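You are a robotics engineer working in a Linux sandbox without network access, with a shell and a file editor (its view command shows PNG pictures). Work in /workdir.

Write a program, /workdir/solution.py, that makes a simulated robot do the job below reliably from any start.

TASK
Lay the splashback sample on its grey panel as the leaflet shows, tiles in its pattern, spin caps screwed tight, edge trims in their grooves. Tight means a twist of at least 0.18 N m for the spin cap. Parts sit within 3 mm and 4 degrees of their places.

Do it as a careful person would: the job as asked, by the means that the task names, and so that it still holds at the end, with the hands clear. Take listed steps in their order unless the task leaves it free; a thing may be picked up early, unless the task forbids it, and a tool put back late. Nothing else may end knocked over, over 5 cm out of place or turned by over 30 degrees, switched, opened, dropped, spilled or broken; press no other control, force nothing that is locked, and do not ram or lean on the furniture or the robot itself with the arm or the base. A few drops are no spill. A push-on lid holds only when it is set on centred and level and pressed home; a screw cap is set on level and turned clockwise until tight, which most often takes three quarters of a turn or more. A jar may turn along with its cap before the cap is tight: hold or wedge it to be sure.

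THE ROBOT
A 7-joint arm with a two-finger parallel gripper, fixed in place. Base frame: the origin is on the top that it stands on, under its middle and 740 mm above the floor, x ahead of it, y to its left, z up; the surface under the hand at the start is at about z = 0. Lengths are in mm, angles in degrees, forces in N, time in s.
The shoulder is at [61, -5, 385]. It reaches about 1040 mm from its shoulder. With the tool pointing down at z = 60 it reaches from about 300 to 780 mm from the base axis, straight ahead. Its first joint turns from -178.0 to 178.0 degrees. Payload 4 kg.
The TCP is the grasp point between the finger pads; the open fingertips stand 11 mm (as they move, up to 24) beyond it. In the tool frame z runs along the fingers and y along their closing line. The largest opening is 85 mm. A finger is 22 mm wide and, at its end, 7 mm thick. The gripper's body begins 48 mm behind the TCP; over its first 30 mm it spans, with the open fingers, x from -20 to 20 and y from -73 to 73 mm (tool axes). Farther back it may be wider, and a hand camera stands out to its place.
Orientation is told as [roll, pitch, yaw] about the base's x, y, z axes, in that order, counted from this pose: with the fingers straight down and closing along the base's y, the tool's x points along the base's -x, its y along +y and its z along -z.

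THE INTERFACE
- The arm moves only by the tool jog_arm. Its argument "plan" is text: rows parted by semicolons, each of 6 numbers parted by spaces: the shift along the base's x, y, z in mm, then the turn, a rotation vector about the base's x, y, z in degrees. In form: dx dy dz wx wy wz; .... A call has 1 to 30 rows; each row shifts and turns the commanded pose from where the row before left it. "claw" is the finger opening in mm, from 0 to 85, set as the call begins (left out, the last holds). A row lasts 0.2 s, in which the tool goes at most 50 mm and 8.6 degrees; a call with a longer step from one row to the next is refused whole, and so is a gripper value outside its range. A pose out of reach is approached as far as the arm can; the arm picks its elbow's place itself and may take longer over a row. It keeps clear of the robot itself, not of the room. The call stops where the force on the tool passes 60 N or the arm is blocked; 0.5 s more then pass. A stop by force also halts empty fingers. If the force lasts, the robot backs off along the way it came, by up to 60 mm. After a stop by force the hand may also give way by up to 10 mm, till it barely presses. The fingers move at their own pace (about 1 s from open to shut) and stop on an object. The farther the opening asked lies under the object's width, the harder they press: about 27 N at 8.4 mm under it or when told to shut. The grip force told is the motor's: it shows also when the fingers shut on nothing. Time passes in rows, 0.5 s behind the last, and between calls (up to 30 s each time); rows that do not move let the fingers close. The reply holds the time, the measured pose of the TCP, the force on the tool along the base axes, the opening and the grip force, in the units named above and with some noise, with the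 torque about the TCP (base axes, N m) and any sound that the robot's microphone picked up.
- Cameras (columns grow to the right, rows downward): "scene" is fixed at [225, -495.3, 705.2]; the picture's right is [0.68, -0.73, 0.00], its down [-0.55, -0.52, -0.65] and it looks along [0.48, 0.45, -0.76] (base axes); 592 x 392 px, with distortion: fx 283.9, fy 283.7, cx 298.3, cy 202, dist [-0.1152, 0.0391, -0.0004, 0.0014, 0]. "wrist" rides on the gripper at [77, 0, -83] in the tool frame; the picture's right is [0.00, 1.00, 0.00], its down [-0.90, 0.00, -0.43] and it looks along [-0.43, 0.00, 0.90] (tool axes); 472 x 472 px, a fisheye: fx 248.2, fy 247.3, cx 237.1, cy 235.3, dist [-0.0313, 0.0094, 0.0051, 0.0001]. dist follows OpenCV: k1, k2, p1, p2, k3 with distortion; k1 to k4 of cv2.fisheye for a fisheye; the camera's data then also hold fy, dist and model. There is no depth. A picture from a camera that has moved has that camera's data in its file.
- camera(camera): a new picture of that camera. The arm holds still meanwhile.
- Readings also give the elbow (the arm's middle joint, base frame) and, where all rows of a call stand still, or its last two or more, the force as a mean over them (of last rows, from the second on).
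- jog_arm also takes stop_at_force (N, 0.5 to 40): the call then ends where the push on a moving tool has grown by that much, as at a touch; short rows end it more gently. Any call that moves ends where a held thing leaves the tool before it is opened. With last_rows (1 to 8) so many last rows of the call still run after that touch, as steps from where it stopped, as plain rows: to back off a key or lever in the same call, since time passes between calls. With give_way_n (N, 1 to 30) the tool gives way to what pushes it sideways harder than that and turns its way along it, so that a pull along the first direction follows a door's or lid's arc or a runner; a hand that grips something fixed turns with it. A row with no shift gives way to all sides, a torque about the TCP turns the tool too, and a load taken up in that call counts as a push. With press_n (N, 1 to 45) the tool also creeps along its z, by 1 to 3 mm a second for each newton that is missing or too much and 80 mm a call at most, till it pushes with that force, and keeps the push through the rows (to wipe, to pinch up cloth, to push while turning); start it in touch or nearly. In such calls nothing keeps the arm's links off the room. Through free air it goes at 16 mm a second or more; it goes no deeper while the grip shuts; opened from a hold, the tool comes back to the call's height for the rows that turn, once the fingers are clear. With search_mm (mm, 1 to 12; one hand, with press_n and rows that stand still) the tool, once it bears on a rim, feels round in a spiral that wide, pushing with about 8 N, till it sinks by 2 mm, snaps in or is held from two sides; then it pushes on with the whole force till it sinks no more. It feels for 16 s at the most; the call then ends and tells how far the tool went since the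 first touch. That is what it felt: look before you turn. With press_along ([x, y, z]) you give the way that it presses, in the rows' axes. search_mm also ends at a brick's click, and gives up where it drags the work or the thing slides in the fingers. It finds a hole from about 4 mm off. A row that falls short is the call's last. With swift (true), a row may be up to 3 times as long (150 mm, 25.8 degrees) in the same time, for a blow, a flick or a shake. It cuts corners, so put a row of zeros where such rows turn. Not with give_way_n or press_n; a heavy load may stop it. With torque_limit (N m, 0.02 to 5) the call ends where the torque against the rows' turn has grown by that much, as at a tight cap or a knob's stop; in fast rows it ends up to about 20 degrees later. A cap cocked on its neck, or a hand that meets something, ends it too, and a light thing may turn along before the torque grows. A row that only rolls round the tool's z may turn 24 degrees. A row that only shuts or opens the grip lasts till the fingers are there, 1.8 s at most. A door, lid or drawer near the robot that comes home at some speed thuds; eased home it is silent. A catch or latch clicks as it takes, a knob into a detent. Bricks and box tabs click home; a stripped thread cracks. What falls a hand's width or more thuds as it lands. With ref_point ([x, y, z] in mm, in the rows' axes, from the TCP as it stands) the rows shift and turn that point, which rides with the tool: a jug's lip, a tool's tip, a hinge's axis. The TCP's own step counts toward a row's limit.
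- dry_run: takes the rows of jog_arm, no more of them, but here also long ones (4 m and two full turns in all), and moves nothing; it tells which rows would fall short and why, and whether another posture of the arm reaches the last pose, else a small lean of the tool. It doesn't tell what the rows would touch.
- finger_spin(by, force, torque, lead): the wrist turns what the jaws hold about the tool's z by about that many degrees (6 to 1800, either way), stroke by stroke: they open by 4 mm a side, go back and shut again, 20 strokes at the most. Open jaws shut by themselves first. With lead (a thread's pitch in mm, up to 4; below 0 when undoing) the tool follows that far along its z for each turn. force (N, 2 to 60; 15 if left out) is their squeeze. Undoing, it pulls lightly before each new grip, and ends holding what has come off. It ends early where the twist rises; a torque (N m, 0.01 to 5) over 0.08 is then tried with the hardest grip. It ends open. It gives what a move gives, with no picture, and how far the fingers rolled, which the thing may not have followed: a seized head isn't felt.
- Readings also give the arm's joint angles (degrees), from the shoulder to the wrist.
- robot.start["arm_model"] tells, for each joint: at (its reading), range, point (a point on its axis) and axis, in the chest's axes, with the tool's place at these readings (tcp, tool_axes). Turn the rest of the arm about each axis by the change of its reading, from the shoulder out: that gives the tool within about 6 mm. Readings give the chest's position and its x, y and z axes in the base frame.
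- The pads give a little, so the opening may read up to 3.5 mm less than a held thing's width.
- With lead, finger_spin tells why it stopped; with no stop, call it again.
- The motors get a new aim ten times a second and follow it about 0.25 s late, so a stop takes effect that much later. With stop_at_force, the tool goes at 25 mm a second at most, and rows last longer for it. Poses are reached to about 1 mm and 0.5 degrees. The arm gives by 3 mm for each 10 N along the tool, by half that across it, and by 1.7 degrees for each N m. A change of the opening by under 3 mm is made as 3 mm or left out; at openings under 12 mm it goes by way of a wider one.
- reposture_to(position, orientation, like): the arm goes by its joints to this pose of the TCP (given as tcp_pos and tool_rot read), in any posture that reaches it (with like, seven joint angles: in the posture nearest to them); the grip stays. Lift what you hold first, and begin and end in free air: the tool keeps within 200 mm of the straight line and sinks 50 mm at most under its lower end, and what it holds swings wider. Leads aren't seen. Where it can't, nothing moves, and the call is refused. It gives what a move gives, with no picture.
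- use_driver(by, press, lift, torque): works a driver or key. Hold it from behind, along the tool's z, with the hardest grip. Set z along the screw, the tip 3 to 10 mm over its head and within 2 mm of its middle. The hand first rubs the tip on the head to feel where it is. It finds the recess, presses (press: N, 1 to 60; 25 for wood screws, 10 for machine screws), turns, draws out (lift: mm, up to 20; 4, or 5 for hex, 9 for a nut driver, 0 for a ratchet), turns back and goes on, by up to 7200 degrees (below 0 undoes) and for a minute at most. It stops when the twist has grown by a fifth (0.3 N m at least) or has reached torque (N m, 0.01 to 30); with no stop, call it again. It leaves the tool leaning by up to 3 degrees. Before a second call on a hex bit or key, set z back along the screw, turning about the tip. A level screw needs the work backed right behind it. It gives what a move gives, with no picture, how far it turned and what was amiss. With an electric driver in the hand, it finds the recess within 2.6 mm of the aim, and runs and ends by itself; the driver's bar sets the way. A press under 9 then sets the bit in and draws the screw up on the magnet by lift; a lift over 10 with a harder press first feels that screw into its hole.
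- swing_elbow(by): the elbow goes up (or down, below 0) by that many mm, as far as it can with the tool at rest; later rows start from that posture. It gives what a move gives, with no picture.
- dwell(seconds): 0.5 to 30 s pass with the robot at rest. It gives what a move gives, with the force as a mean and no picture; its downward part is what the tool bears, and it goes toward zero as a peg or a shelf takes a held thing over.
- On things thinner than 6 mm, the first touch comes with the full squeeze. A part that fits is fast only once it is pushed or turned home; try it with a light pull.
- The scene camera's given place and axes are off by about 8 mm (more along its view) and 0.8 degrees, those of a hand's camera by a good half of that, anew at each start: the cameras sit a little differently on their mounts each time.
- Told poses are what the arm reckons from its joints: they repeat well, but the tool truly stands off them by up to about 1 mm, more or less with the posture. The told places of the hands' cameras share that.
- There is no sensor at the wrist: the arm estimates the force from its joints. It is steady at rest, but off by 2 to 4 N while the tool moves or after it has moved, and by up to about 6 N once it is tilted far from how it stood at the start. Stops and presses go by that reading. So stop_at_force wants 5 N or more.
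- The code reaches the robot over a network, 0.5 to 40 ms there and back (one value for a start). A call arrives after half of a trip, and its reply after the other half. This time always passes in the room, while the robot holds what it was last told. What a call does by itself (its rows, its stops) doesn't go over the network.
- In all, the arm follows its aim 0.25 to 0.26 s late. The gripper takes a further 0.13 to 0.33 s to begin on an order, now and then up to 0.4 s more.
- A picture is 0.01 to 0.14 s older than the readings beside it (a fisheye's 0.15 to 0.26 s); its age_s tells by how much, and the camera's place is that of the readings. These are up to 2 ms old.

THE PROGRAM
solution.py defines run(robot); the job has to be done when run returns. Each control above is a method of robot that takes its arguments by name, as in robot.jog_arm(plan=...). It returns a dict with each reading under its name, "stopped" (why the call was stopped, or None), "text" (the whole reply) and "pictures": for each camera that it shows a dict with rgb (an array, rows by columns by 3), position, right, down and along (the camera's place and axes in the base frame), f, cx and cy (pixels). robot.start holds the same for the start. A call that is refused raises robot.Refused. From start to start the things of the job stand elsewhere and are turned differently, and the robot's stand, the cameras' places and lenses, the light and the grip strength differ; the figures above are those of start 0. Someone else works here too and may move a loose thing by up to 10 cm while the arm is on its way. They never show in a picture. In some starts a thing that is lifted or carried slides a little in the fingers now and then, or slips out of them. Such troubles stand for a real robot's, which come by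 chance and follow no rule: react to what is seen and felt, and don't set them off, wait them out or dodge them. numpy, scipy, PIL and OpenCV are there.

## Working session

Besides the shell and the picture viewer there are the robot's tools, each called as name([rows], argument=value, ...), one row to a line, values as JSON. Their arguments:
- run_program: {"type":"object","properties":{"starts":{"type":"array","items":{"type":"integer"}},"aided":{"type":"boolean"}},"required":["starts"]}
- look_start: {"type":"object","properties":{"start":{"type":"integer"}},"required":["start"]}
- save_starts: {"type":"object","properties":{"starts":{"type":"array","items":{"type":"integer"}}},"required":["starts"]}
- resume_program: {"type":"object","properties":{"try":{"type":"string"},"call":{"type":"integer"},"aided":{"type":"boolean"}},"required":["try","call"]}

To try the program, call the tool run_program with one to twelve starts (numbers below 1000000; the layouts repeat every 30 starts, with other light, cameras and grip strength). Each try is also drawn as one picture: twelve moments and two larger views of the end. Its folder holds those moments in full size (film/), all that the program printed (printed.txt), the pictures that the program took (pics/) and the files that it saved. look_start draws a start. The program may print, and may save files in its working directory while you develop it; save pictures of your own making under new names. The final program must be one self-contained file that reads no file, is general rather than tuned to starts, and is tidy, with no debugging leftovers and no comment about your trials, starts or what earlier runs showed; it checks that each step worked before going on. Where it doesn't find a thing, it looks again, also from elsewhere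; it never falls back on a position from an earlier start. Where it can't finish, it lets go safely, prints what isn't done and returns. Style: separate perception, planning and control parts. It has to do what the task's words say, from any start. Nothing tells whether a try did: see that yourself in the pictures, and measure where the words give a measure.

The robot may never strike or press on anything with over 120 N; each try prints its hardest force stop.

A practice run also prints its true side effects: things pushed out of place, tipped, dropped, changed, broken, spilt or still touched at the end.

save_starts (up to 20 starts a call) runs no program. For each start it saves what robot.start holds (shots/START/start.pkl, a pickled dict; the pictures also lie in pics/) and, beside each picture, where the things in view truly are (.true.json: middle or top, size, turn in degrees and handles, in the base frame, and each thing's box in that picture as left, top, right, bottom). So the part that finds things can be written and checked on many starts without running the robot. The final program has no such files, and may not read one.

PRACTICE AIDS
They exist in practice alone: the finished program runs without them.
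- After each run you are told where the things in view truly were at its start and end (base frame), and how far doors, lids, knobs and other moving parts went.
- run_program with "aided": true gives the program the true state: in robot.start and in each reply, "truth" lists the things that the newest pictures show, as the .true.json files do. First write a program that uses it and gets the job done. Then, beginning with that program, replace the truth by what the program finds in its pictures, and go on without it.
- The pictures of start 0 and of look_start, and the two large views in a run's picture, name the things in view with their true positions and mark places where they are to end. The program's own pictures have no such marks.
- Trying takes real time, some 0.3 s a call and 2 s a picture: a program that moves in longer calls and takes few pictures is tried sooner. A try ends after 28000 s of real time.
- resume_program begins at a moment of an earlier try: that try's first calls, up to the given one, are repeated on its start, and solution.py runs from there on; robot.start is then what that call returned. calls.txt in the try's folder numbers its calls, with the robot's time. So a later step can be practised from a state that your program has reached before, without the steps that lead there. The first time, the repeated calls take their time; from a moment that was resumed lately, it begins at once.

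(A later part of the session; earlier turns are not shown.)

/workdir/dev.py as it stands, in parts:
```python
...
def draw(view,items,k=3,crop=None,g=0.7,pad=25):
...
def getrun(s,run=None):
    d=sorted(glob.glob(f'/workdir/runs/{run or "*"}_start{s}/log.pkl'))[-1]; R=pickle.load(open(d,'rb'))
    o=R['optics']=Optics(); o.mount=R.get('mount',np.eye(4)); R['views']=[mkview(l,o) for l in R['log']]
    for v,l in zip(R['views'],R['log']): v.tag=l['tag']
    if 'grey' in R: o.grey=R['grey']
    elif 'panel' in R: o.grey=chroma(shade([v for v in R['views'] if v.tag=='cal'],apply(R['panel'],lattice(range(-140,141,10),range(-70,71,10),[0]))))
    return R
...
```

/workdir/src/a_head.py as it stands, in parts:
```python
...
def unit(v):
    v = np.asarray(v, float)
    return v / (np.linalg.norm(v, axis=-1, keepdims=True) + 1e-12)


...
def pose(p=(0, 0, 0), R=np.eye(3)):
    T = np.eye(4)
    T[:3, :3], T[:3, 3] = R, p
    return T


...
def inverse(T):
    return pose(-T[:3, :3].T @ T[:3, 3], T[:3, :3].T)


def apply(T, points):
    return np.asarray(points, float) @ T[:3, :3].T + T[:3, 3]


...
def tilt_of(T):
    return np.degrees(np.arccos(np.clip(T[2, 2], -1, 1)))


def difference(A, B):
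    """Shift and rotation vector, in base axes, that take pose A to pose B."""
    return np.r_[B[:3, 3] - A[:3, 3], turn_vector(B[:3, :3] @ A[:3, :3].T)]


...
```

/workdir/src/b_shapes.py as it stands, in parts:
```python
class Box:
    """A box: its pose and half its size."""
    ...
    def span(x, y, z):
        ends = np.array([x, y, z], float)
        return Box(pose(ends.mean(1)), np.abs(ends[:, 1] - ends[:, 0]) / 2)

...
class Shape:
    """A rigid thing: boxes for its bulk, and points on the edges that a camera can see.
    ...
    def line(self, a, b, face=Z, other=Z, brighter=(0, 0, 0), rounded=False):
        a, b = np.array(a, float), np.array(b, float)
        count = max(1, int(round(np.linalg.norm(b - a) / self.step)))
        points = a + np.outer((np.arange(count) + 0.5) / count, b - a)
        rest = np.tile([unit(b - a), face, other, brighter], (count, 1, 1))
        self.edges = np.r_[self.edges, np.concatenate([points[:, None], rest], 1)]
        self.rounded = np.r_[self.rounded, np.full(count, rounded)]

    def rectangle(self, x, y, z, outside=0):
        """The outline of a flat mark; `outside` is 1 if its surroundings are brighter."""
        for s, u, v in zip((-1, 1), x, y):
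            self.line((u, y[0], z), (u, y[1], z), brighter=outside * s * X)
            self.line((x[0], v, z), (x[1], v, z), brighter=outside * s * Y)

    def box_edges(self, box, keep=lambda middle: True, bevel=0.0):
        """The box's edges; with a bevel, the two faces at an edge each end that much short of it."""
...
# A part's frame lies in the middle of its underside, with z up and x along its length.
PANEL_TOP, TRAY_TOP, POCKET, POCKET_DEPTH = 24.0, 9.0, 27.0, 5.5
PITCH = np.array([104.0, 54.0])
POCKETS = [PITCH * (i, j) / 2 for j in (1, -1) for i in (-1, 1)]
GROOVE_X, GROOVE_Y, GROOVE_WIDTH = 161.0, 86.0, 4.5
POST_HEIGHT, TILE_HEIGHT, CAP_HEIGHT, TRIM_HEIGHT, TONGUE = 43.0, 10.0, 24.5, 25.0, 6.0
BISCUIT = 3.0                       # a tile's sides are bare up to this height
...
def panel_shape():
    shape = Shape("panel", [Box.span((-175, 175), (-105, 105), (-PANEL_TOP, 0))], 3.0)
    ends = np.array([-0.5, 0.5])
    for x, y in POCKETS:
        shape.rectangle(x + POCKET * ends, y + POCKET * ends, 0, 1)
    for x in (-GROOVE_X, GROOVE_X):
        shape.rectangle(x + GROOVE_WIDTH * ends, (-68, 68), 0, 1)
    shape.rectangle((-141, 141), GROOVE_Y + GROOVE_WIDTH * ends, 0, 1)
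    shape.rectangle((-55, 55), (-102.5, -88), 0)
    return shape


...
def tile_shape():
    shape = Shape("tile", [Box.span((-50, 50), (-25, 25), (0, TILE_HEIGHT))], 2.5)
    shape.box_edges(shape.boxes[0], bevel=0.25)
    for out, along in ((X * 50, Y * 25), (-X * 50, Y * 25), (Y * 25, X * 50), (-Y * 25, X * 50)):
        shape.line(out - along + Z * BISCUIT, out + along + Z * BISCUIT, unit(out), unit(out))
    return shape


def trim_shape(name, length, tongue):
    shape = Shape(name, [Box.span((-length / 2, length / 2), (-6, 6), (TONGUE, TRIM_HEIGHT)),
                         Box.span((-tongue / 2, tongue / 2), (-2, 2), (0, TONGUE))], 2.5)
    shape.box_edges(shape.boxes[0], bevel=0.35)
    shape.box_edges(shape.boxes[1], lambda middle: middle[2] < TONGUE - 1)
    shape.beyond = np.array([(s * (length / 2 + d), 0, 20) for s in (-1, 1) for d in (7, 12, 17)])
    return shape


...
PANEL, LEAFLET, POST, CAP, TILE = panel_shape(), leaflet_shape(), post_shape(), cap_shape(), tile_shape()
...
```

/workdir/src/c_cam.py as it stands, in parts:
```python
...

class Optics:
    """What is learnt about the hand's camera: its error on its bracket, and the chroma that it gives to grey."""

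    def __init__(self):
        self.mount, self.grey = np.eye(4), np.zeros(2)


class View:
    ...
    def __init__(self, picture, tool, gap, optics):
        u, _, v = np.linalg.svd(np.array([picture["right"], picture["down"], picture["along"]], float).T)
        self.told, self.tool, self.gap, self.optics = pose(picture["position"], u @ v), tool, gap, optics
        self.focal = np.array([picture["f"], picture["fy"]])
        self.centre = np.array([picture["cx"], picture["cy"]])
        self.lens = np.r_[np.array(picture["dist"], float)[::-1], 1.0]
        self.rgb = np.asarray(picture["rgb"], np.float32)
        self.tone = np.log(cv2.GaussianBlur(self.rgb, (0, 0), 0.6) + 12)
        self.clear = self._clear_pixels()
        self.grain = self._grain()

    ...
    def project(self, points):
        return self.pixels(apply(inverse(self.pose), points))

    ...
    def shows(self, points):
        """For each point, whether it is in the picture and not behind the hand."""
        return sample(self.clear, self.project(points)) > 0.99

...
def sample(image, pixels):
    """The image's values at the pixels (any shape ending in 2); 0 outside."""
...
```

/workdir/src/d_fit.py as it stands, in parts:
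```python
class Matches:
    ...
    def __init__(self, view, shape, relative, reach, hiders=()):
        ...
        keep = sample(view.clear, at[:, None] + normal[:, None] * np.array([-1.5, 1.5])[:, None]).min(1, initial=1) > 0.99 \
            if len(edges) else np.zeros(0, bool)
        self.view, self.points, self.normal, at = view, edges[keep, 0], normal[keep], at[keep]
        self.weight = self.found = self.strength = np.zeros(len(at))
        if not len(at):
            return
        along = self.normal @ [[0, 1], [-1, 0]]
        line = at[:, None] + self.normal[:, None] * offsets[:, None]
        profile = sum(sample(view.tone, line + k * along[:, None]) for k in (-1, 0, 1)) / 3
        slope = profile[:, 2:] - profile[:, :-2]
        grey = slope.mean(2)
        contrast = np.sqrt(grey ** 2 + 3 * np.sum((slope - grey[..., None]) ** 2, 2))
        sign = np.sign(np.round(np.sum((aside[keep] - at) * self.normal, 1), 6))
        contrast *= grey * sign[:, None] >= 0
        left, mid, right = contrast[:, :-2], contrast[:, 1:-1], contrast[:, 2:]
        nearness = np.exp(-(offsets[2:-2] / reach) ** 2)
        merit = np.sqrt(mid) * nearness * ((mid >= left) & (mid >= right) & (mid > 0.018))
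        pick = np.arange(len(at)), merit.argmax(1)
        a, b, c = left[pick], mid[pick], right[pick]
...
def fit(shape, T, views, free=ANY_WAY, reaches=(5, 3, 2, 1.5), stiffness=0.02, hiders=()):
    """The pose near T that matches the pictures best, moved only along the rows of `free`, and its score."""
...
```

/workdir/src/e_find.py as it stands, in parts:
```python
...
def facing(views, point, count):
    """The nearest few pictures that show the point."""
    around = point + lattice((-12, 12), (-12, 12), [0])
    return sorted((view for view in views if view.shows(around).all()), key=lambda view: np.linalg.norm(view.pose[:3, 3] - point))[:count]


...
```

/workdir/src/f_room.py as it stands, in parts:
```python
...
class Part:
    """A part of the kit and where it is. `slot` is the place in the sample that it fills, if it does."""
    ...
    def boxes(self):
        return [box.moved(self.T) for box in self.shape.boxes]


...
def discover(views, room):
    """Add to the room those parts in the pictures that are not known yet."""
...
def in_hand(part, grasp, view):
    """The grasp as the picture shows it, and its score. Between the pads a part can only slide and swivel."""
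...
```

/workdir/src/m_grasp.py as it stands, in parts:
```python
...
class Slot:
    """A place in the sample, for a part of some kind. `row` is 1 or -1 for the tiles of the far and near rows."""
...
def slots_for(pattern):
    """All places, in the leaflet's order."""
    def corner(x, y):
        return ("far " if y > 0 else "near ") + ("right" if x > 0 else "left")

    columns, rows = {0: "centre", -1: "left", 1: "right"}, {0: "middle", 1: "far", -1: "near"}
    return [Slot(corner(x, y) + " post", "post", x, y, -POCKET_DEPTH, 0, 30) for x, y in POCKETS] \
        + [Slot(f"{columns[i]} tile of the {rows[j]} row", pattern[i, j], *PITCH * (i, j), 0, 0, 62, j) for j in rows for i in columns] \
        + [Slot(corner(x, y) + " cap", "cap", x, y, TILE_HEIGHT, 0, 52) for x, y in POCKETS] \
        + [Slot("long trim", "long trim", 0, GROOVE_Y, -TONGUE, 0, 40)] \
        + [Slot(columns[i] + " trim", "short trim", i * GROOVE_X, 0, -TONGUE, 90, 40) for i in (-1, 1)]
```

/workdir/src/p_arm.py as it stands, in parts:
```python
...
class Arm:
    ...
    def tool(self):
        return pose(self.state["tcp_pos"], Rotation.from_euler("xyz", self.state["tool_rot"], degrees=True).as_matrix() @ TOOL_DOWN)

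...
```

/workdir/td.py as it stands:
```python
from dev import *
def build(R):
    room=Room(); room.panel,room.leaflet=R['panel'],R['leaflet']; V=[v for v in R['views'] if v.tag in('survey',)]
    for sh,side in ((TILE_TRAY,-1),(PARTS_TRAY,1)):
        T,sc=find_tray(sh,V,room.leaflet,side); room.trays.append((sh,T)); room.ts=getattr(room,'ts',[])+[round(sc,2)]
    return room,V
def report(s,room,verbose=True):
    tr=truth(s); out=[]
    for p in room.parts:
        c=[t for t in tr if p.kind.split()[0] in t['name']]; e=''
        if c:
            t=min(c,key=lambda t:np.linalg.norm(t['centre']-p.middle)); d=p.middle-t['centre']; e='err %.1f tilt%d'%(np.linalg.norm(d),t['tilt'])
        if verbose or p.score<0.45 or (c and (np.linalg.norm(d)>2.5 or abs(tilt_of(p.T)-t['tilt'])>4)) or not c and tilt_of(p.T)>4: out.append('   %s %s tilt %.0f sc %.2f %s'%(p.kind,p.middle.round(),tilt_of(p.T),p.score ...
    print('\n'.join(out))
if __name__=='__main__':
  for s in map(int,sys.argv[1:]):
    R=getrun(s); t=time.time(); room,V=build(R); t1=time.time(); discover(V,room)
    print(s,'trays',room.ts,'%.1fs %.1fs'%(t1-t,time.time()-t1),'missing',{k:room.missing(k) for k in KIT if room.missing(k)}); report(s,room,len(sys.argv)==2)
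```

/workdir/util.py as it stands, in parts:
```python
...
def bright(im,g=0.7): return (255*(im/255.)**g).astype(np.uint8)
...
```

View /workdir/v/a.png

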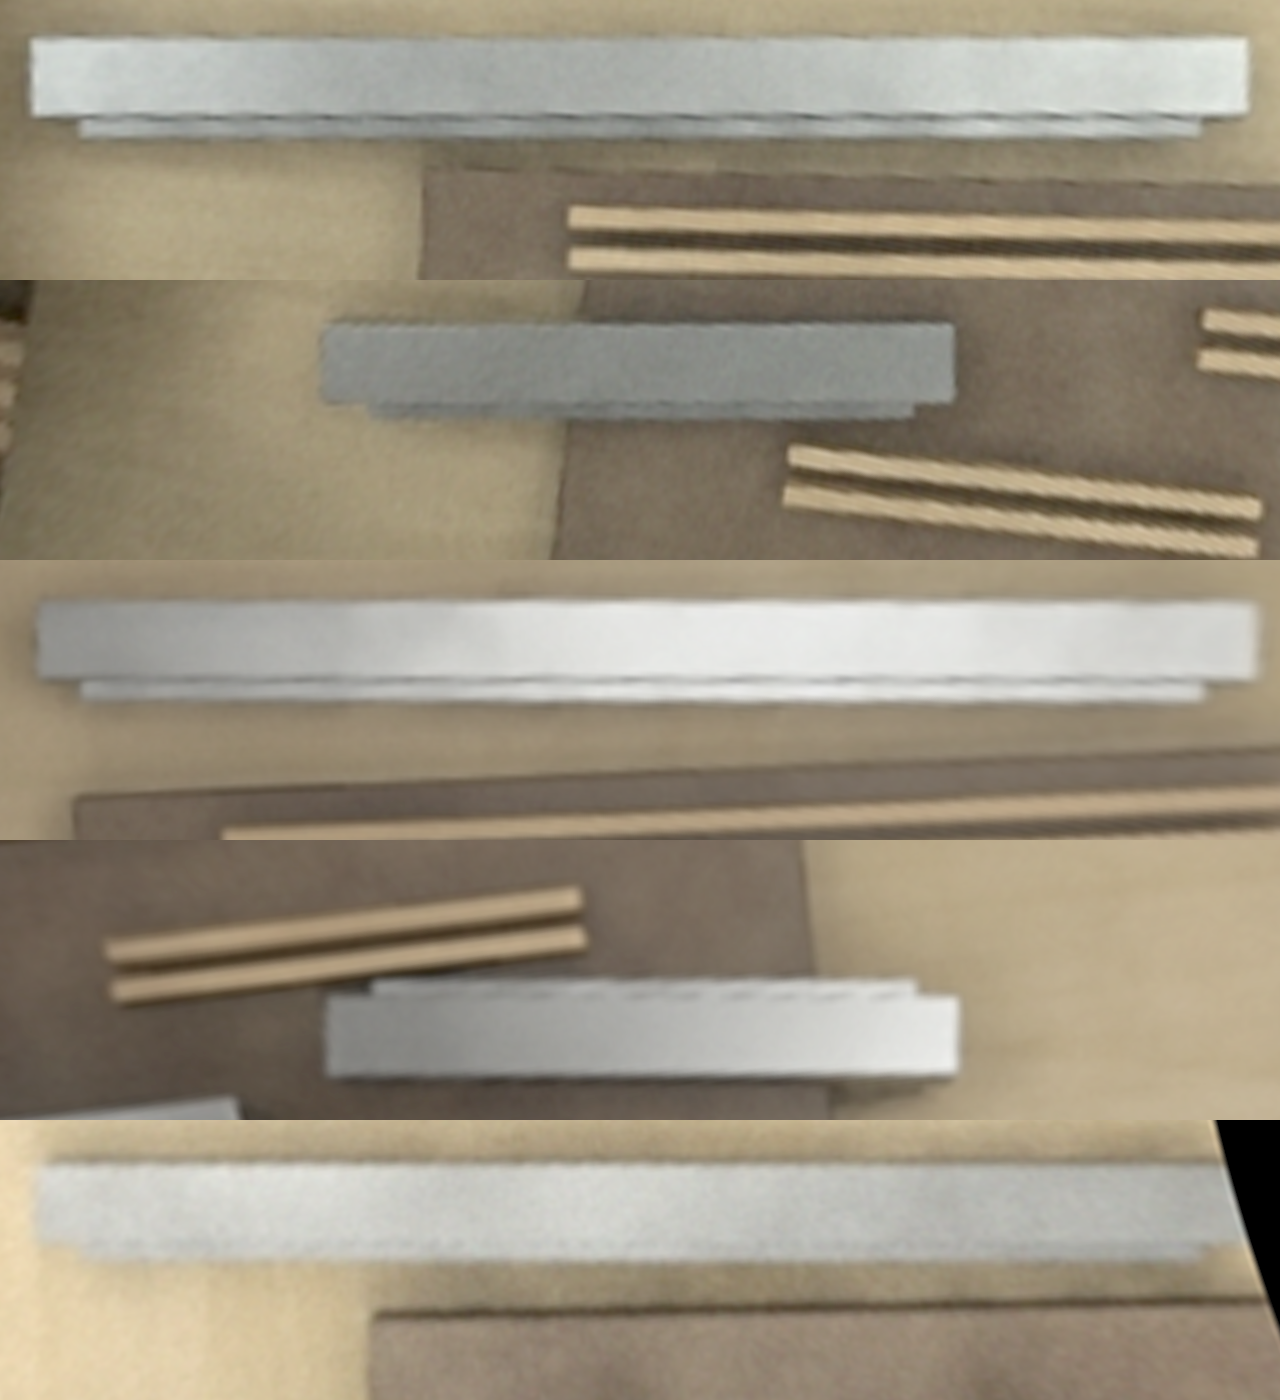

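```bash
cd /workdir && cat > t1.py <<'E'
from td import *
# measure edges of the panel in its own frame, from calibration views
E={'gx+ out':((163.1,-50),(163.1,50),X),'gx+ in':((158.9,-50),(158.9,50),X),'gx- out':((-163.1,-50),(-163.1,50),X),'gx- in':((-158.9,-50),(-158.9,50),X),
'gx+ y+':((160.2,68.5),(161.8,68.5),Y),'gx+ y-':((160.2,-68.5),(161.8,-68.5),Y),'gx- y+':((-160.2,68.5),(-161.8,68.5),Y),'gx- y-':((-160.2,-68.5),(-161.8,-68.5),Y),
'gy out':((-120,88.1),(120,88.1),Y),'gy in':((-120,83.9),(120,83.9),Y),'gy x+':((140.6,85.2),(140.6,86.8),X),'gy x-':((-140.6,85.2),(-140.6,86.8),X),
'pk x+':((65.5,18),(65.5,36),X),'pk x-':((38.5,18),(38.5,36),X),'pk y+':((43,40.5),(61,40.5),Y),'pk y-':((43,13.5),(61,13.5),Y),
'o x+':((175,-80),(175,80),X),'o x-':((-175,-80),(-175,80),X),'o y+':((-150,105),(150,105),Y),'o y-':((-150,-105),(150,-105),Y),
'lab x+':((55,-100),(55,-90),X),'lab x-':((-55,-100),(-55,-90),X),'lab y+':((-40,-88),(40,-88),Y),'lab y-':((-40,-102.5),(40,-102.5),Y)}
out={k:[] for k in E}
for s,run in ((23,'010'),(6,'010'),(27,'009'),(29,'009'),(1,'008'),(20,'008'),(26,'008')):
    R=getrun(s,run); V=[v for v in R['views'] if v.tag=='cal']; P=R['snaps']['far left post']['panel'] if 'snaps' in R and R['snaps'] else R['panel']
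    for v in V:
        for k,(a,b,n) in E.items():
            pts=np.c_[np.linspace(a,b,12),np.zeros(12)]; off=np.arange(-1.8,1.81,0.1)
            W=apply(P,pts[:,None]+off[:,None]*n)
            if not v.shows(W.reshape(-1,3)).all(): continue
            eye=apply(inverse(P),v.pose[:3,3]); d=eye-pts.mean(0)
            if np.linalg.norm(d)>260: continue
            pr=sample(v.tone,v.project(W)).mean(2).mean(0); g=np.abs(ndimage.gaussian_filter1d(pr,2,order=1)); i=g.argmax()
            if 1<i<len(off)-2: out[k].append((pts.mean(0)@n+off[i],np.degrees(np.arctan2(d@n,d[2])),g[i]*10))
for k,o in out.items():
    o=np.array(o)
    if len(o): print('%-8s'%k,len(o),'med %.2f sd %.2f'%(np.median(o[:,0]),o[:,0].std()),'| view<0: %.2f  view>0: %.2f'%(np.median(o[o[:,1]<0,0]) if (o[:,1]<0).any() else np.nan,np.median(o[o[:,1]>0,0]) if (o[:,1]>0).any() else np.nan),'contrast %.2f'%o[:,2].mean())
E
python3 t1.py
```

```text
gx+ out  15 med 162.90 sd 0.64 | view<0: 162.90  view>0: nan contrast 0.34
gx+ in   15 med 159.50 sd 0.84 | view<0: 159.50  view>0: nan contrast 0.35
gx- out  22 med -163.05 sd 0.21 | view<0: nan  view>0: -163.05 contrast 0.31
gx- in   21 med -159.20 sd 0.37 | view<0: nan  view>0: -159.20 contrast 0.28
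gx+ y+   18 med 67.40 sd 0.65 | view<0: 67.40  view>0: 67.80 contrast 0.35
gx+ y-   19 med -69.00 sd 0.38 | view<0: nan  view>0: -69.00 contrast 0.30
gx- y+   20 med 67.60 sd 0.40 | view<0: 67.60  view>0: 67.55 contrast 0.43
gx- y-   20 med -68.90 sd 0.63 | view<0: nan  view>0: -68.90 contrast 0.27
gy out   7 med 88.10 sd 0.17 | view<0: 88.10  view>0: 88.10 contrast 0.37
gy in    8 med 83.55 sd 0.20 | view<0: 83.50  view>0: 83.80 contrast 0.34
gy x+    19 med 140.60 sd 0.57 | view<0: 140.60  view>0: nan contrast 0.34
gy x-    20 med -140.80 sd 0.51 | view<0: nan  view>0: -140.80 contrast 0.39
pk x+    21 med 65.40 sd 0.52 | view<0: 65.40  view>0: 65.70 contrast 0.31
pk x-    23 med 38.20 sd 0.41 | view<0: 38.20  view>0: 38.00 contrast 0.19
pk y+    20 med 40.60 sd 0.31 | view<0: 40.50  view>0: 40.60 contrast 0.28
pk y-    25 med 13.40 sd 0.38 | view<0: 13.45  view>0: 13.40 contrast 0.23
o x+     3 med 175.30 sd 0.47 | view<0: 175.30  view>0: nan contrast 0.01
o x-     5 med -175.60 sd 0.36 | view<0: nan  view>0: -175.60 contrast 0.11
o y+     2 med 105.10 sd 0.20 | view<0: 105.10  view>0: nan contrast 0.18
lab x+   25 med 55.50 sd 0.74 | view<0: 55.60  view>0: 55.30 contrast 0.07
lab x-   27 med -55.50 sd 0.52 | view<0: -55.25  view>0: -55.70 contrast 0.07
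lab y+   23 med -88.20 sd 0.38 | view<0: nan  view>0: -88.20 contrast 0.11
lab y-   17 med -102.70 sd 0.78 | view<0: nan  view>0: -102.70 contrast 0.08
```

```bash
cd /workdir && python3 - <<'E'
import re
p='src/b_shapes.py'; s=open(p).read()
s=s.replace("24.0, 9.0, 27.0, 5.5","24.0, 9.0, 27.2, 5.0").replace("GROOVE_X, GROOVE_Y, GROOVE_WIDTH = 161.0, 86.0, 4.5","SHORT_GROOVES, LONG_GROOVE, GROOVE_WIDTH = [(-161.1, -0.8), (161.1, -0.8)], (0, 85.9), 4.2")
s=s.replace("24.5, 25.0, 6.0","24.5, 25.0, 5.0")
s=s.replace("""    for x in (-GROOVE_X, GROOVE_X):
        shape.rectangle(x + GROOVE_WIDTH * ends, (-68, 68), 0, 1)
    shape.rectangle((-141, 141), GROOVE_Y + GROOVE_WIDTH * ends, 0, 1)
    shape.rectangle((-55, 55), (-102.5, -88), 0)
""","""    for x, y in SHORT_GROOVES:
        shape.rectangle(x + GROOVE_WIDTH * ends, y + 136.8 * ends, 0, 1)
    shape.rectangle(281.3 * ends, LONG_GROOVE[1] + GROOVE_WIDTH * ends, 0, 1)
    shape.rectangle((-55.4, 55.4), (-102.7, -88.2), 0)
    shape.step = 6.0
    shape.rectangle((-175.3, 175.3), (-105, 105.1), 0)
""").replace("(-2, 2), (0, TONGUE)","(-1.5, 1.5), (0, TONGUE)")
open(p,'w').write(s)
p='src/m_grasp.py'; s=open(p).read()
s=s.replace('''"long trim", 0, GROOVE_Y, -TONGUE''','''"long trim", *LONG_GROOVE, -TONGUE''').replace('''[Slot(columns[i] + " trim", "short trim", i * GROOVE_X, 0, -TONGUE, 90, 40) for i in (-1, 1)]''','''[Slot(columns[np.sign(x)] + " trim", "short trim", x, y, -TONGUE, 90, 40) for x, y in SHORT_GROOVES]''')
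open(p,'w').write(s)
E
cat > t1.py <<'E'
from td import *
ims=[]
R=getrun(26); room,V=build(R); discover(V,room)
def crop(v,p,h=30,k=5):
    c=v.project(p).astype(int); im=cv2.copyMakeBorder(v.rgb.astype(np.uint8),h,h,h,h,0)[c[1]:c[1]+2*h,c[0]:c[0]+2*h]
    return cv2.resize(bright(im,0.6),(300,300),interpolation=cv2.INTER_CUBIC)
for p in room.parts:
    if p.kind=='cap':
        print(p.middle,tilt_of(p.T),p.score)
        if tilt_of(p.T)>30: ims+=[crop(v,p.middle,22) for v in facing(V,p.middle,4)]
R=getrun(23,'010')
for i,v in enumerate(R['views']):
    if v.tag=='far left cap': ims.append(crop(v,apply(v.tool,(0,0,22)),70)); print(i,v.gap)
while len(ims)%4: ims.append(ims[0]*0)
cv2.imwrite('v/a.png',np.concatenate([np.concatenate(ims[i:i+4],1) for i in range(0,len(ims),4)],0)[...,::-1])
E
python3 t1.py
```

```text
[725.13 -65.97  21.25] 0.0 0.46713221073150635
[ 499.96 -117.48   13.2 ] 90.00000000005492 0.5411190390586853
[598.5  -54.85  17.34] 19.598306730229485 0.5403407216072083
[ 588.18 -119.92   21.25] 0.0 0.525764524936676
89 85
90 85
91 27
92 27
93 27
94 27
95 85
```

View /workdir/v/a.png

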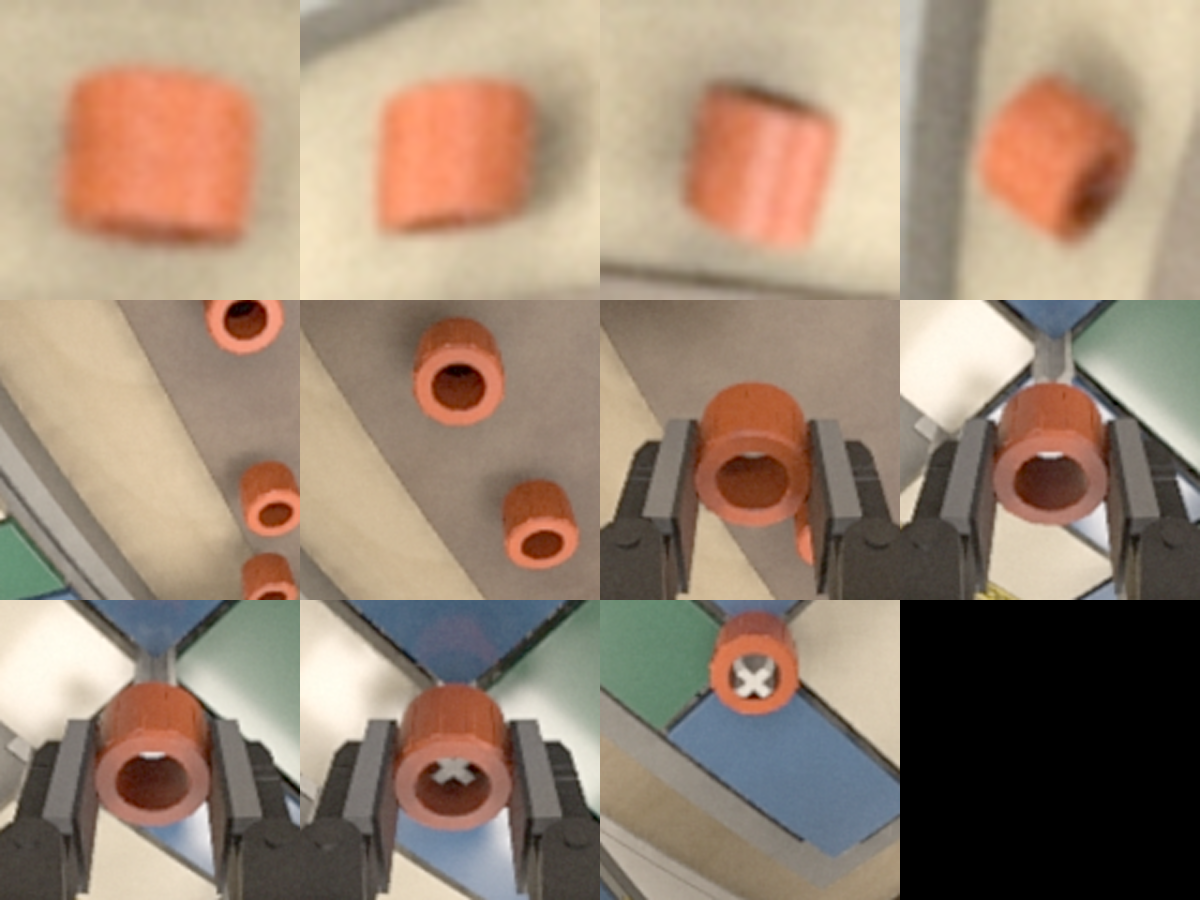

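```bash
cd /workdir && cat > ti.py <<'E'
from td import *
def trueT(t,shape):
    return None
res=[]
for s in (23,6):
    R=getrun(s,'010')
    for i,(v,l) in enumerate(zip(R['views'],R['log'])):
        if v.gap in(50,12) and l['truth'] and l['state']['grip_force']>10 and ('tile' in v.tag or 'trim' in v.tag):
            c=[t for t in l['truth'] if v.tag.split()[-1] in t['name'] or ('tile' in v.tag and 'tile' in t['name'])]
            if not c: continue
            t=min(c,key=lambda t:np.linalg.norm(t['centre']-v.tool[:3,3]))
            if np.linalg.norm(t['centre']-v.tool[:3,3])>60: continue
            kind=t['name'].split()[0] if 'tile' in t['name'] else 'short trim'
            p=Part(kind,np.eye(4),1); yv=v.tool[:3,1]; x=unit(np.cross(yv,Z)); Rm=np.c_[x,yv,np.cross(x,yv)]
            if t['tilt']>2: continue
            T=pose(t['centre']-Rm@p.shape.middle,Rm); errs=[]
            for d in ((0,0,0),(2,0,0),(-2,0,0),(0,0,2),(0,0,-2),(6,0,0),(-6,0,0)):
                H,sc=in_hand(p,inverse(T@pose(d))@v.tool,v); e=difference(np.eye(4),inverse(T)@v.tool@inverse(H)); errs.append('%4.1f,%4.1f,%4.1f(%.2f)'%(e[0],e[2],e[4],sc))
            print(s,i,kind[:5],'lean %3.0f'%(np.degrees(np.arcsin(v.tool[2,0]))),' '.join(errs))
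E
python3 ti.py | awk 'NR%2==0'
```

```text
23 44 blue lean  -0  0.1,-0.3,-0.3(0.75)  1.3,-0.8, 0.4(0.67)  0.0,-0.3,-0.3(0.72)  0.2,-0.7,-0.7(0.78)  0.3,-1.0,-0.6(0.74)  0.2,-0.7,-0.7(0.78)  0.2,-0.7,-0.7(0.78)
23 49 cream lean   0  0.7, 0.3, 0.0(0.56)  1.1,-0.0,-0.0(0.52)  0.6, 0.4, 0.1(0.57)  0.3, 1.1, 0.4(0.54)  0.6, 0.4, 0.1(0.57)  0.6, 0.4, 0.1(0.57)  0.5, 0.5, 0.2(0.57)
23 51 cream lean   0  0.1, 0.4, 0.1(0.64) -0.0, 0.6, 0.2(0.65) -0.0, 0.6, 0.2(0.65) -0.3, 1.1, 0.4(0.63) -0.0, 0.6, 0.2(0.65) -0.0, 0.6, 0.2(0.65) -0.0, 0.6, 0.2(0.65)
23 56 green lean  20  0.9,-0.3, 0.1(0.69)  0.9,-0.1, 0.2(0.69)  0.9,-0.4,-0.1(0.69)  0.8, 0.6, 0.6(0.62)  0.9,-0.1, 0.5(0.69)  0.9,-0.1, 0.5(0.70)  0.9,-0.5,-0.1(0.69)
23 61 green lean   2  0.7,-1.0, 0.2(0.73)  0.7,-1.0, 0.3(0.73)  0.7,-1.3, 0.0(0.76)  0.7,-1.3, 0.1(0.76)  0.7,-1.4,-0.1(0.75)  0.7,-1.3, 0.0(0.76)  0.7,-1.3, 0.0(0.76)
23 67 blue lean  -0  0.8,-0.5,-0.4(0.52)  2.0,-0.8, 0.3(0.51)  1.2,-1.2,-0.9(0.58)  1.2,-1.1,-0.9(0.58)  1.0,-1.4,-0.6(0.51)  1.2,-1.2,-0.9(0.58)  1.2,-1.1,-0.8(0.58)
23 69 blue lean   0  2.2,-1.1, 0.4(0.68)  2.1,-0.7, 0.4(0.65)  2.2,-1.1, 0.4(0.68)  2.2,-1.1, 0.4(0.67)  2.2,-1.1, 0.4(0.68)  2.2,-1.0, 0.5(0.66)  1.6,-1.1,-0.4(0.59)
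23 74 cream lean   0 -0.2, 0.7, 0.3(0.73) -0.2, 0.6, 0.2(0.70) -0.4, 1.0, 0.6(0.77) -0.4, 1.2, 0.5(0.75) -0.3, 1.0, 0.6(0.77) -0.3, 1.0, 0.5(0.77) -0.4, 1.0, 0.6(0.77)
23 79 cream lean  -0  0.1, 0.1, 0.0(0.51)  1.1,-0.1, 0.5(0.52) -2.0, 0.5,-0.9(0.46) -0.3, 1.1, 0.7(0.48)  0.9,-1.1,-0.6(0.47)  0.9, 0.2, 0.8(0.52)  0.9, 0.2, 0.8(0.52)
23 81 cream lean   0  0.1, 0.2, 0.6(0.63)  0.4, 0.0, 0.5(0.61) -0.1, 0.5, 0.9(0.65) -0.3, 1.0, 0.9(0.60) -0.1, 0.5, 0.9(0.65) -0.1, 0.6, 1.0(0.65) -0.1, 0.5, 0.9(0.65)
23 86 blue lean -20  0.6,-0.5, 0.1(0.58)  1.5,-1.4,-0.4(0.67)  1.5,-1.4,-0.4(0.67)  1.5,-1.4,-0.4(0.68)  1.5,-1.4,-0.4(0.68)  1.5,-1.4,-0.4(0.68)  1.5,-1.4,-0.4(0.68)
23 135 short lean -13  0.1,-0.1, 0.1(0.60)  1.6,-2.9,-1.6(0.62)  1.4,-2.5,-1.3(0.61)  0.3,-0.4, 0.0(0.63)  0.4,-1.8,-0.1(0.51)  1.3,-2.4,-1.3(0.61)  0.2,-0.7,-0.2(0.60)
6 43 blue lean  -0  0.5,-0.0, 0.0(0.65)  0.7,-0.1, 0.1(0.66)  0.7,-0.8,-0.8(0.73)  0.8,-0.9,-0.8(0.73)  0.9,-1.2,-0.6(0.69)  0.8,-0.9,-0.8(0.73)  0.8,-0.9,-0.8(0.73)
6 45 blue lean   0  0.1,-0.6,-0.1(0.74)  0.3,-1.1,-0.5(0.78)  0.2,-1.0,-0.4(0.78)  0.2,-1.1,-0.5(0.78)  0.3,-1.2,-0.5(0.76)  0.3,-1.1,-0.5(0.78)  0.2,-1.0,-0.4(0.78)
6 50 cream lean  -0  0.3, 0.5,-0.2(0.64)  0.3, 0.6,-0.2(0.65)  0.2, 0.8,-0.1(0.65) -0.1, 1.3, 0.2(0.63)  0.2, 0.7,-0.1(0.65)  0.2, 0.7,-0.1(0.65)  0.2, 0.7,-0.1(0.65)
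6 55 green lean  -0  2.5,-1.9,-0.1(0.59)  2.3,-1.1, 0.5(0.53)  2.5,-1.9,-0.1(0.59)  2.5,-1.9,-0.1(0.59)  2.5,-1.9,-0.1(0.59)  2.5,-1.9,-0.1(0.59)  2.5,-1.9,-0.1(0.59)
6 57 green lean   1  1.4,-1.6,-0.0(0.62)  1.4,-1.0, 0.6(0.53)  1.5,-1.7,-0.1(0.62)  1.6,-1.8,-0.1(0.63)  1.5,-1.6,-0.0(0.63)  1.5,-1.6,-0.0(0.63)  1.5,-1.7,-0.1(0.62)
6 68 blue lean   0  0.9,-0.6, 0.1(0.52)  1.4,-1.7,-0.5(0.57)  2.7,-1.9, 0.7(0.57)  1.4,-1.6,-0.5(0.57)  1.4,-1.7,-0.5(0.57)  1.5,-1.8,-0.6(0.56)  2.7,-1.9, 0.7(0.57)
6 73 cream lean  -0 -0.4,-0.3, 0.4(0.65) -0.4,-0.3, 0.6(0.65) -0.4,-0.3, 0.6(0.65) -0.4,-0.4, 0.6(0.65)  0.2,-1.5,-0.3(0.59) -0.4,-0.3, 0.6(0.65) -0.4,-0.3, 0.6(0.65)
6 75 cream lean  -0  0.6, 0.3,-0.2(0.64)  0.9,-0.0,-0.3(0.65)  0.8,-0.0,-0.5(0.65)  0.2, 1.2, 0.4(0.63)  0.8, 0.1,-0.4(0.65)  0.8,-0.0,-0.4(0.65)  0.8, 0.1,-0.3(0.65)
6 86 green lean -36  0.7, 0.8,-0.1(0.56)  2.3, 0.4,-0.3(0.57) -0.3,-18.6,21.2(0.62) -0.5, 1.4,-0.1(0.55) -1.4,-20.9,24.1(0.62)  5.5,-0.5,-0.7(0.52) -3.3,-22.9,27.0(0.61)
6 91 blue lean -20  2.1,-0.2,-0.1(0.65)  2.0,-0.1, 0.0(0.66)  2.1,-0.1,-0.0(0.66)  0.6, 1.2, 0.7(0.59)  2.1,-0.2,-0.1(0.65)  2.1,-0.2,-0.1(0.65)  2.0,-0.1, 0.0(0.66)
6 130 short lean   0 -0.6, 3.2, 2.0(0.63) -0.6, 3.2, 2.0(0.63) -0.6, 3.2, 2.0(0.63) -0.6, 3.2, 2.0(0.63) -0.6, 3.2, 2.0(0.63) -0.6, 3.2, 2.0(0.63) -0.6, 3.2, 2.0(0.63)
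6 132 short lean   0  0.1, 0.1,-0.0(0.57)  0.9,-0.0, 0.1(0.57)  0.5, 1.1, 1.1(0.63)  0.1, 1.9, 0.1(0.54)  0.5, 1.1, 1.1(0.63)  0.5, 1.1, 1.1(0.63)  0.5, 1.1, 1.1(0.63)
```

```bash
cd /workdir && python3 - <<'E'
p='src/d_fit.py'; s=open(p).read()
s=s.replace("""        profile = sum(sample(view.tone, line + k * along[:, None]) for k in (-1, 0, 1)) / 3
        slope = profile[:, 2:] - profile[:, :-2]
""","""        profile = sum(sample(view.smooth, line + k * along[:, None]) for k in (-1, 0, 1))
        slope = (profile[:, 2:] - profile[:, :-2]) / profile.mean(1, keepdims=True)
""")
open(p,'w').write(s)
p='src/c_cam.py'; s=open(p).read()
s=s.replace("""        self.tone = np.log(cv2.GaussianBlur(self.rgb, (0, 0), 0.6) + 12)
""","""        self.smooth = cv2.GaussianBlur(self.rgb, (0, 0), 0.6) + 12
        self.tone = np.log(self.smooth)
""")
open(p,'w').write(s)
E
cat > t1.py <<'E'
from td import *
import dev
S=[]
for s in (23,6):
    R=getrun(s,'010')
    for i,(v,l) in enumerate(zip(R['views'],R['log'])):
        if v.gap==50 and l['truth'] and l['state']['grip_force']>10:
            c=[t for t in l['truth'] if 'tile' in t['name']]
            t=min(c,key=lambda t:np.linalg.norm(t['centre']-v.tool[:3,3]))
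            if np.linalg.norm(t['centre']-v.tool[:3,3])>60 or t['tilt']>2: continue
            yv=v.tool[:3,1]; x=unit(np.cross(yv,Z)); Rm=np.c_[x,yv,np.cross(x,yv)]
            S.append((t['name'].split()[0],v,pose(t['centre']-Rm@TILE.middle,Rm)))
def tile(b):
    shape = Shape("tile", [Box.span((-50, 50), (-25, 25), (0, TILE_HEIGHT))], 2.5)
    shape.box_edges(shape.boxes[0], bevel=b)
    for out, along in ((X * 50, Y * 25), (-X * 50, Y * 25), (Y * 25, X * 50), (-Y * 25, X * 50)):
        shape.line(out - along + Z * BISCUIT, out + along + Z * BISCUIT, unit(out), unit(out))
    return shape
for p in (0.1,1,1.5,2.2):
  for k,v,T in S: v.smooth=(cv2.GaussianBlur(v.rgb**max(p,1),(0,0),0.6)+12**max(p,1)) if p>=1 else (cv2.GaussianBlur(v.rgb,(0,0),0.6)+12)**p*10-(60**p*10-1)
  for b in (0,0.25,0.5):
    sh=tile(b); E={}
    for k,v,T in S:
        F,sc=fit(sh,T,[v],np.kron(np.eye(2),v.tool[:3,:3].T),(3,2,1.5),np.array([0.05, 2, 0.05, 5, 0.1, 5])); e=difference(np.eye(4),inverse(T)@F); E.setdefault(k,[]).append([e[0],e[2],e[4],sc])
    print(p,b,*['%s %s sd %s'%(k,np.mean(e,0),np.std(e,0)[:2]) for k,e in E.items()])
E
python3 t1.py
```

```text
0.1 0 blue [ 1.2  -1.67 -0.73  0.66] sd [0.73 0.77] cream [ 0.48 -0.4  -0.08  0.63] sd [0.35 0.4 ] green [ 1.38 -1.66 -0.83  0.63] sd [1.06 0.86]
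0.1 0.25 blue [ 0.86 -1.05 -0.49  0.65] sd [0.6  0.57] cream [0.03 0.44 0.25 0.62] sd [0.36 0.37] green [ 1.16 -0.97 -0.54  0.64] sd [1.09 0.73]
0.1 0.5 blue [ 0.42 -0.28 -0.14  0.65] sd [0.57 0.57] cream [-0.32  1.23  0.63  0.58] sd [0.41 0.38] green [ 0.81 -0.14 -0.1   0.65] sd [0.85 0.7 ]
1 0 blue [ 0.97 -1.27 -0.56  0.67] sd [0.62 0.63] cream [ 0.66 -0.74 -0.17  0.66] sd [0.33 0.44] green [ 1.26 -1.17 -0.53  0.65] sd [1.12 0.67]
1 0.25 blue [ 0.61 -0.61 -0.31  0.66] sd [0.52 0.49] cream [0.23 0.05 0.12 0.66] sd [0.37 0.39] green [ 0.97 -0.4  -0.23  0.66] sd [1.26 0.64]
1 0.5 blue [0.18 0.15 0.06 0.66] sd [0.5  0.51] cream [-0.14  0.87  0.51  0.61] sd [0.39 0.4 ] green [0.6  0.43 0.22 0.68] sd [0.78 0.7 ]
1.5 0 blue [ 0.92 -1.16 -0.53  0.67] sd [0.52 0.5 ] cream [ 0.75 -0.91 -0.23  0.68] sd [0.34 0.47] green [ 1.29 -0.97 -0.51  0.67] sd [1.71 0.56]
1.5 0.25 blue [ 0.48 -0.45 -0.28  0.66] sd [0.49 0.5 ] cream [ 0.33 -0.12  0.06  0.68] sd [0.36 0.41] green [ 0.9  -0.16 -0.14  0.68] sd [1.35 0.65]
1.5 0.5 blue [0.05 0.32 0.1  0.66] sd [0.47 0.52] cream [-0.05  0.7   0.46  0.64] sd [0.38 0.4 ] green [0.57 0.64 0.31 0.69] sd [1.   0.73]
2.2 0 blue [ 0.76 -0.94 -0.42  0.67] sd [0.57 0.61] cream [ 0.87 -1.12 -0.3   0.68] sd [0.35 0.5 ] green [ 1.16 -0.65 -0.32  0.68] sd [1.65 0.58]
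2.2 0.25 blue [ 0.35 -0.26 -0.2   0.65] sd [0.46 0.5 ] cream [ 0.45 -0.33  0.01  0.69] sd [0.35 0.46] green [0.76 0.14 0.04 0.69] sd [1.26 0.69]
2.2 0.5 blue [-0.08  0.5   0.16  0.65] sd [0.44 0.53] cream [0.08 0.44 0.35 0.65] sd [0.37 0.37] green [0.42 0.96 0.47 0.69] sd [0.9  0.78]
```

```bash
cd /workdir && python3 - <<'E'
p='src/d_fit.py'; s=open(p).read()
s=s.replace("sample(view.smooth, line","sample(view.light, line").replace("/ profile.mean(1, keepdims=True)","/ (GAMMA * profile.mean(1, keepdims=True))")
open(p,'w').write(s)
p='src/c_cam.py'; s=open(p).read()
s=s.replace("""        self.smooth = cv2.GaussianBlur(self.rgb, (0, 0), 0.6) + 12
        self.tone = np.log(self.smooth)
""","""        self.light = cv2.GaussianBlur(self.rgb ** GAMMA, (0, 0), 0.6) + 22 ** GAMMA
        self.tone = np.log(cv2.GaussianBlur(self.rgb, (0, 0), 0.6) + 12)
""").replace('''class Optics:''','''GAMMA = 2.2         # the lens blurs the light itself, so edges are placed without bias only in grey levels to this power


class Optics:''')
open(p,'w').write(s)
p='src/b_shapes.py'; s=open(p).read()
s=s.replace("bevel=0.25","bevel=0.3"); open(p,'w').write(s)
E
cat > t1.py <<'E'
from td import *
R=getrun(6,'010'); ims=[]
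for i in (85,86,87):
    v,l=R['views'][i],R['log'][i]
    c=[t for t in l['truth'] if 'tile' in t['name']]; t=min(c,key=lambda t:np.linalg.norm(t['centre']-v.tool[:3,3]))
    yv=v.tool[:3,1]; x=unit(np.cross(yv,Z)); Rm=np.c_[x,yv,np.cross(x,yv)]; T=pose(t['centre']-Rm@TILE.middle,Rm)
    print(i,t['centre'],t['tilt'],t['yaw'],v.tool[:3,3],v.gap)
    ims.append(draw(v,[(TILE,T)],2)[100:900,200:750])
cv2.imwrite('v/a.png',np.concatenate(ims,1)[...,::-1])
E
python3 t1.py; python3 td.py 1 20 26 27 29 23 6
```

```text
85 [261.0, 267.0, 100.0] 3 90.0 [260.4 306.7 120. ] 50
86 [261.0, 277.0, 76.0] 1 91.0 [259.2 317.5  93.9] 50
87 [261.0, 278.0, 29.0] 0 91.0 [259.1 317.5 112.1] 85
1 trays [0.54, 0.59] 1.4s 17.5s missing {}
   long trim [ 454. -359.    6.] tilt 90 sc 0.71 
20 trays [0.52, 0.61] 1.4s 12.4s missing {}
   short trim [ 425. -169.   23.] tilt 10 sc 0.56 err 2.2 tilt0
   post [164. -74.  13.] tilt 98 sc 0.64 err 3.2 tilt99
   long trim [ 398. -311.    6.] tilt 90 sc 0.67 
26 trays [0.46, 0.64] 1.3s 14.2s missing {'blue': 1}
   green [173. 474.  11.] tilt 6 sc 0.53 err 3.0 tilt9
   cap [ 500. -118.   13.] tilt 90 sc 0.55 
   cap [599. -55.  17.] tilt 23 sc 0.65 
   long trim [ 564. -311.    6.] tilt 90 sc 0.63 
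27 trays [0.46, 0.64] 1.2s 36.2s missing {}
   short trim [652. -25.  22.] tilt 5 sc 0.77 err 2.0 tilt0
   long trim [ 657. -209.    6.] tilt 90 sc 0.51 
29 trays [0.39, 0.49] 1.2s 42.8s missing {}
   blue [258. 275.   4.] tilt 2 sc 0.50 err 9.7 tilt0
   blue [178. 193.   8.] tilt 11 sc 0.54 err 5.9 tilt0
   blue [337. 355.   4.] tilt 2 sc 0.52 err 9.9 tilt0
   green [138. 393.  12.] tilt 5 sc 0.60 err 2.7 tilt0
   green [ -3. 294.   9.] tilt 5 sc 0.59 err 5.4 tilt12
   green [244. 539.   5.] tilt 0 sc 0.52 err 9.6 tilt9
   cap [ 353. -109.   16.] tilt 86 sc 0.30 
   cream [277. 415.   5.] tilt 2 sc 0.60 err 9.2 tilt0
   cream [198. 334.   7.] tilt 3 sc 0.57 err 7.4 tilt0
   cream [117. 254.   9.] tilt 3 sc 0.51 err 4.9 tilt0
   post [ 778. -149.   31.] tilt 0 sc 0.65 err 2.9 tilt0
   post [ 527. -205.   25.] tilt 3 sc 0.63 err 6.7 tilt0
   post [ 546. -134.   31.] tilt 0 sc 0.54 err 3.2 tilt0
   long trim [ 743. -245.   17.] tilt 24 sc 0.56 
   short trim [ 671. -243.   22.] tilt 0 sc 0.64 err 2.6 tilt0
   post [ 594. -204.   31.] tilt 0 sc 0.56 err 2.9 tilt0
   short trim [ 711. -141.   17.] tilt 2 sc 0.73 err 6.5 tilt0<string>:560: RuntimeWarning: invalid value encountered in divide
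Traceback (most recent call last):
  File "/workdir/td.py", line 17, in <module>
    R=getrun(s); t=time.time(); room,V=build(R); t1=time.time(); discover(V,room)
                                       ~~~~~^^^
  File "/workdir/td.py", line 5, in build
    T,sc=find_tray(sh,V,room.leaflet,side); room.trays.append((sh,T)); room.ts=getattr(room,'ts',[])+[round(sc,2)]
         ~~~~~~~~~^^^^^^^^^^^^^^^^^^^^^^^^
  File "<string>", line 641, in find_tray
  File "<string>", line 572, in best_fit
  File "<string>", line 572, in <genexpr>
  File "<string>", line 526, in fit
  File "<string>", line 492, in adjust
ValueError: need at least one array to concatenate
```

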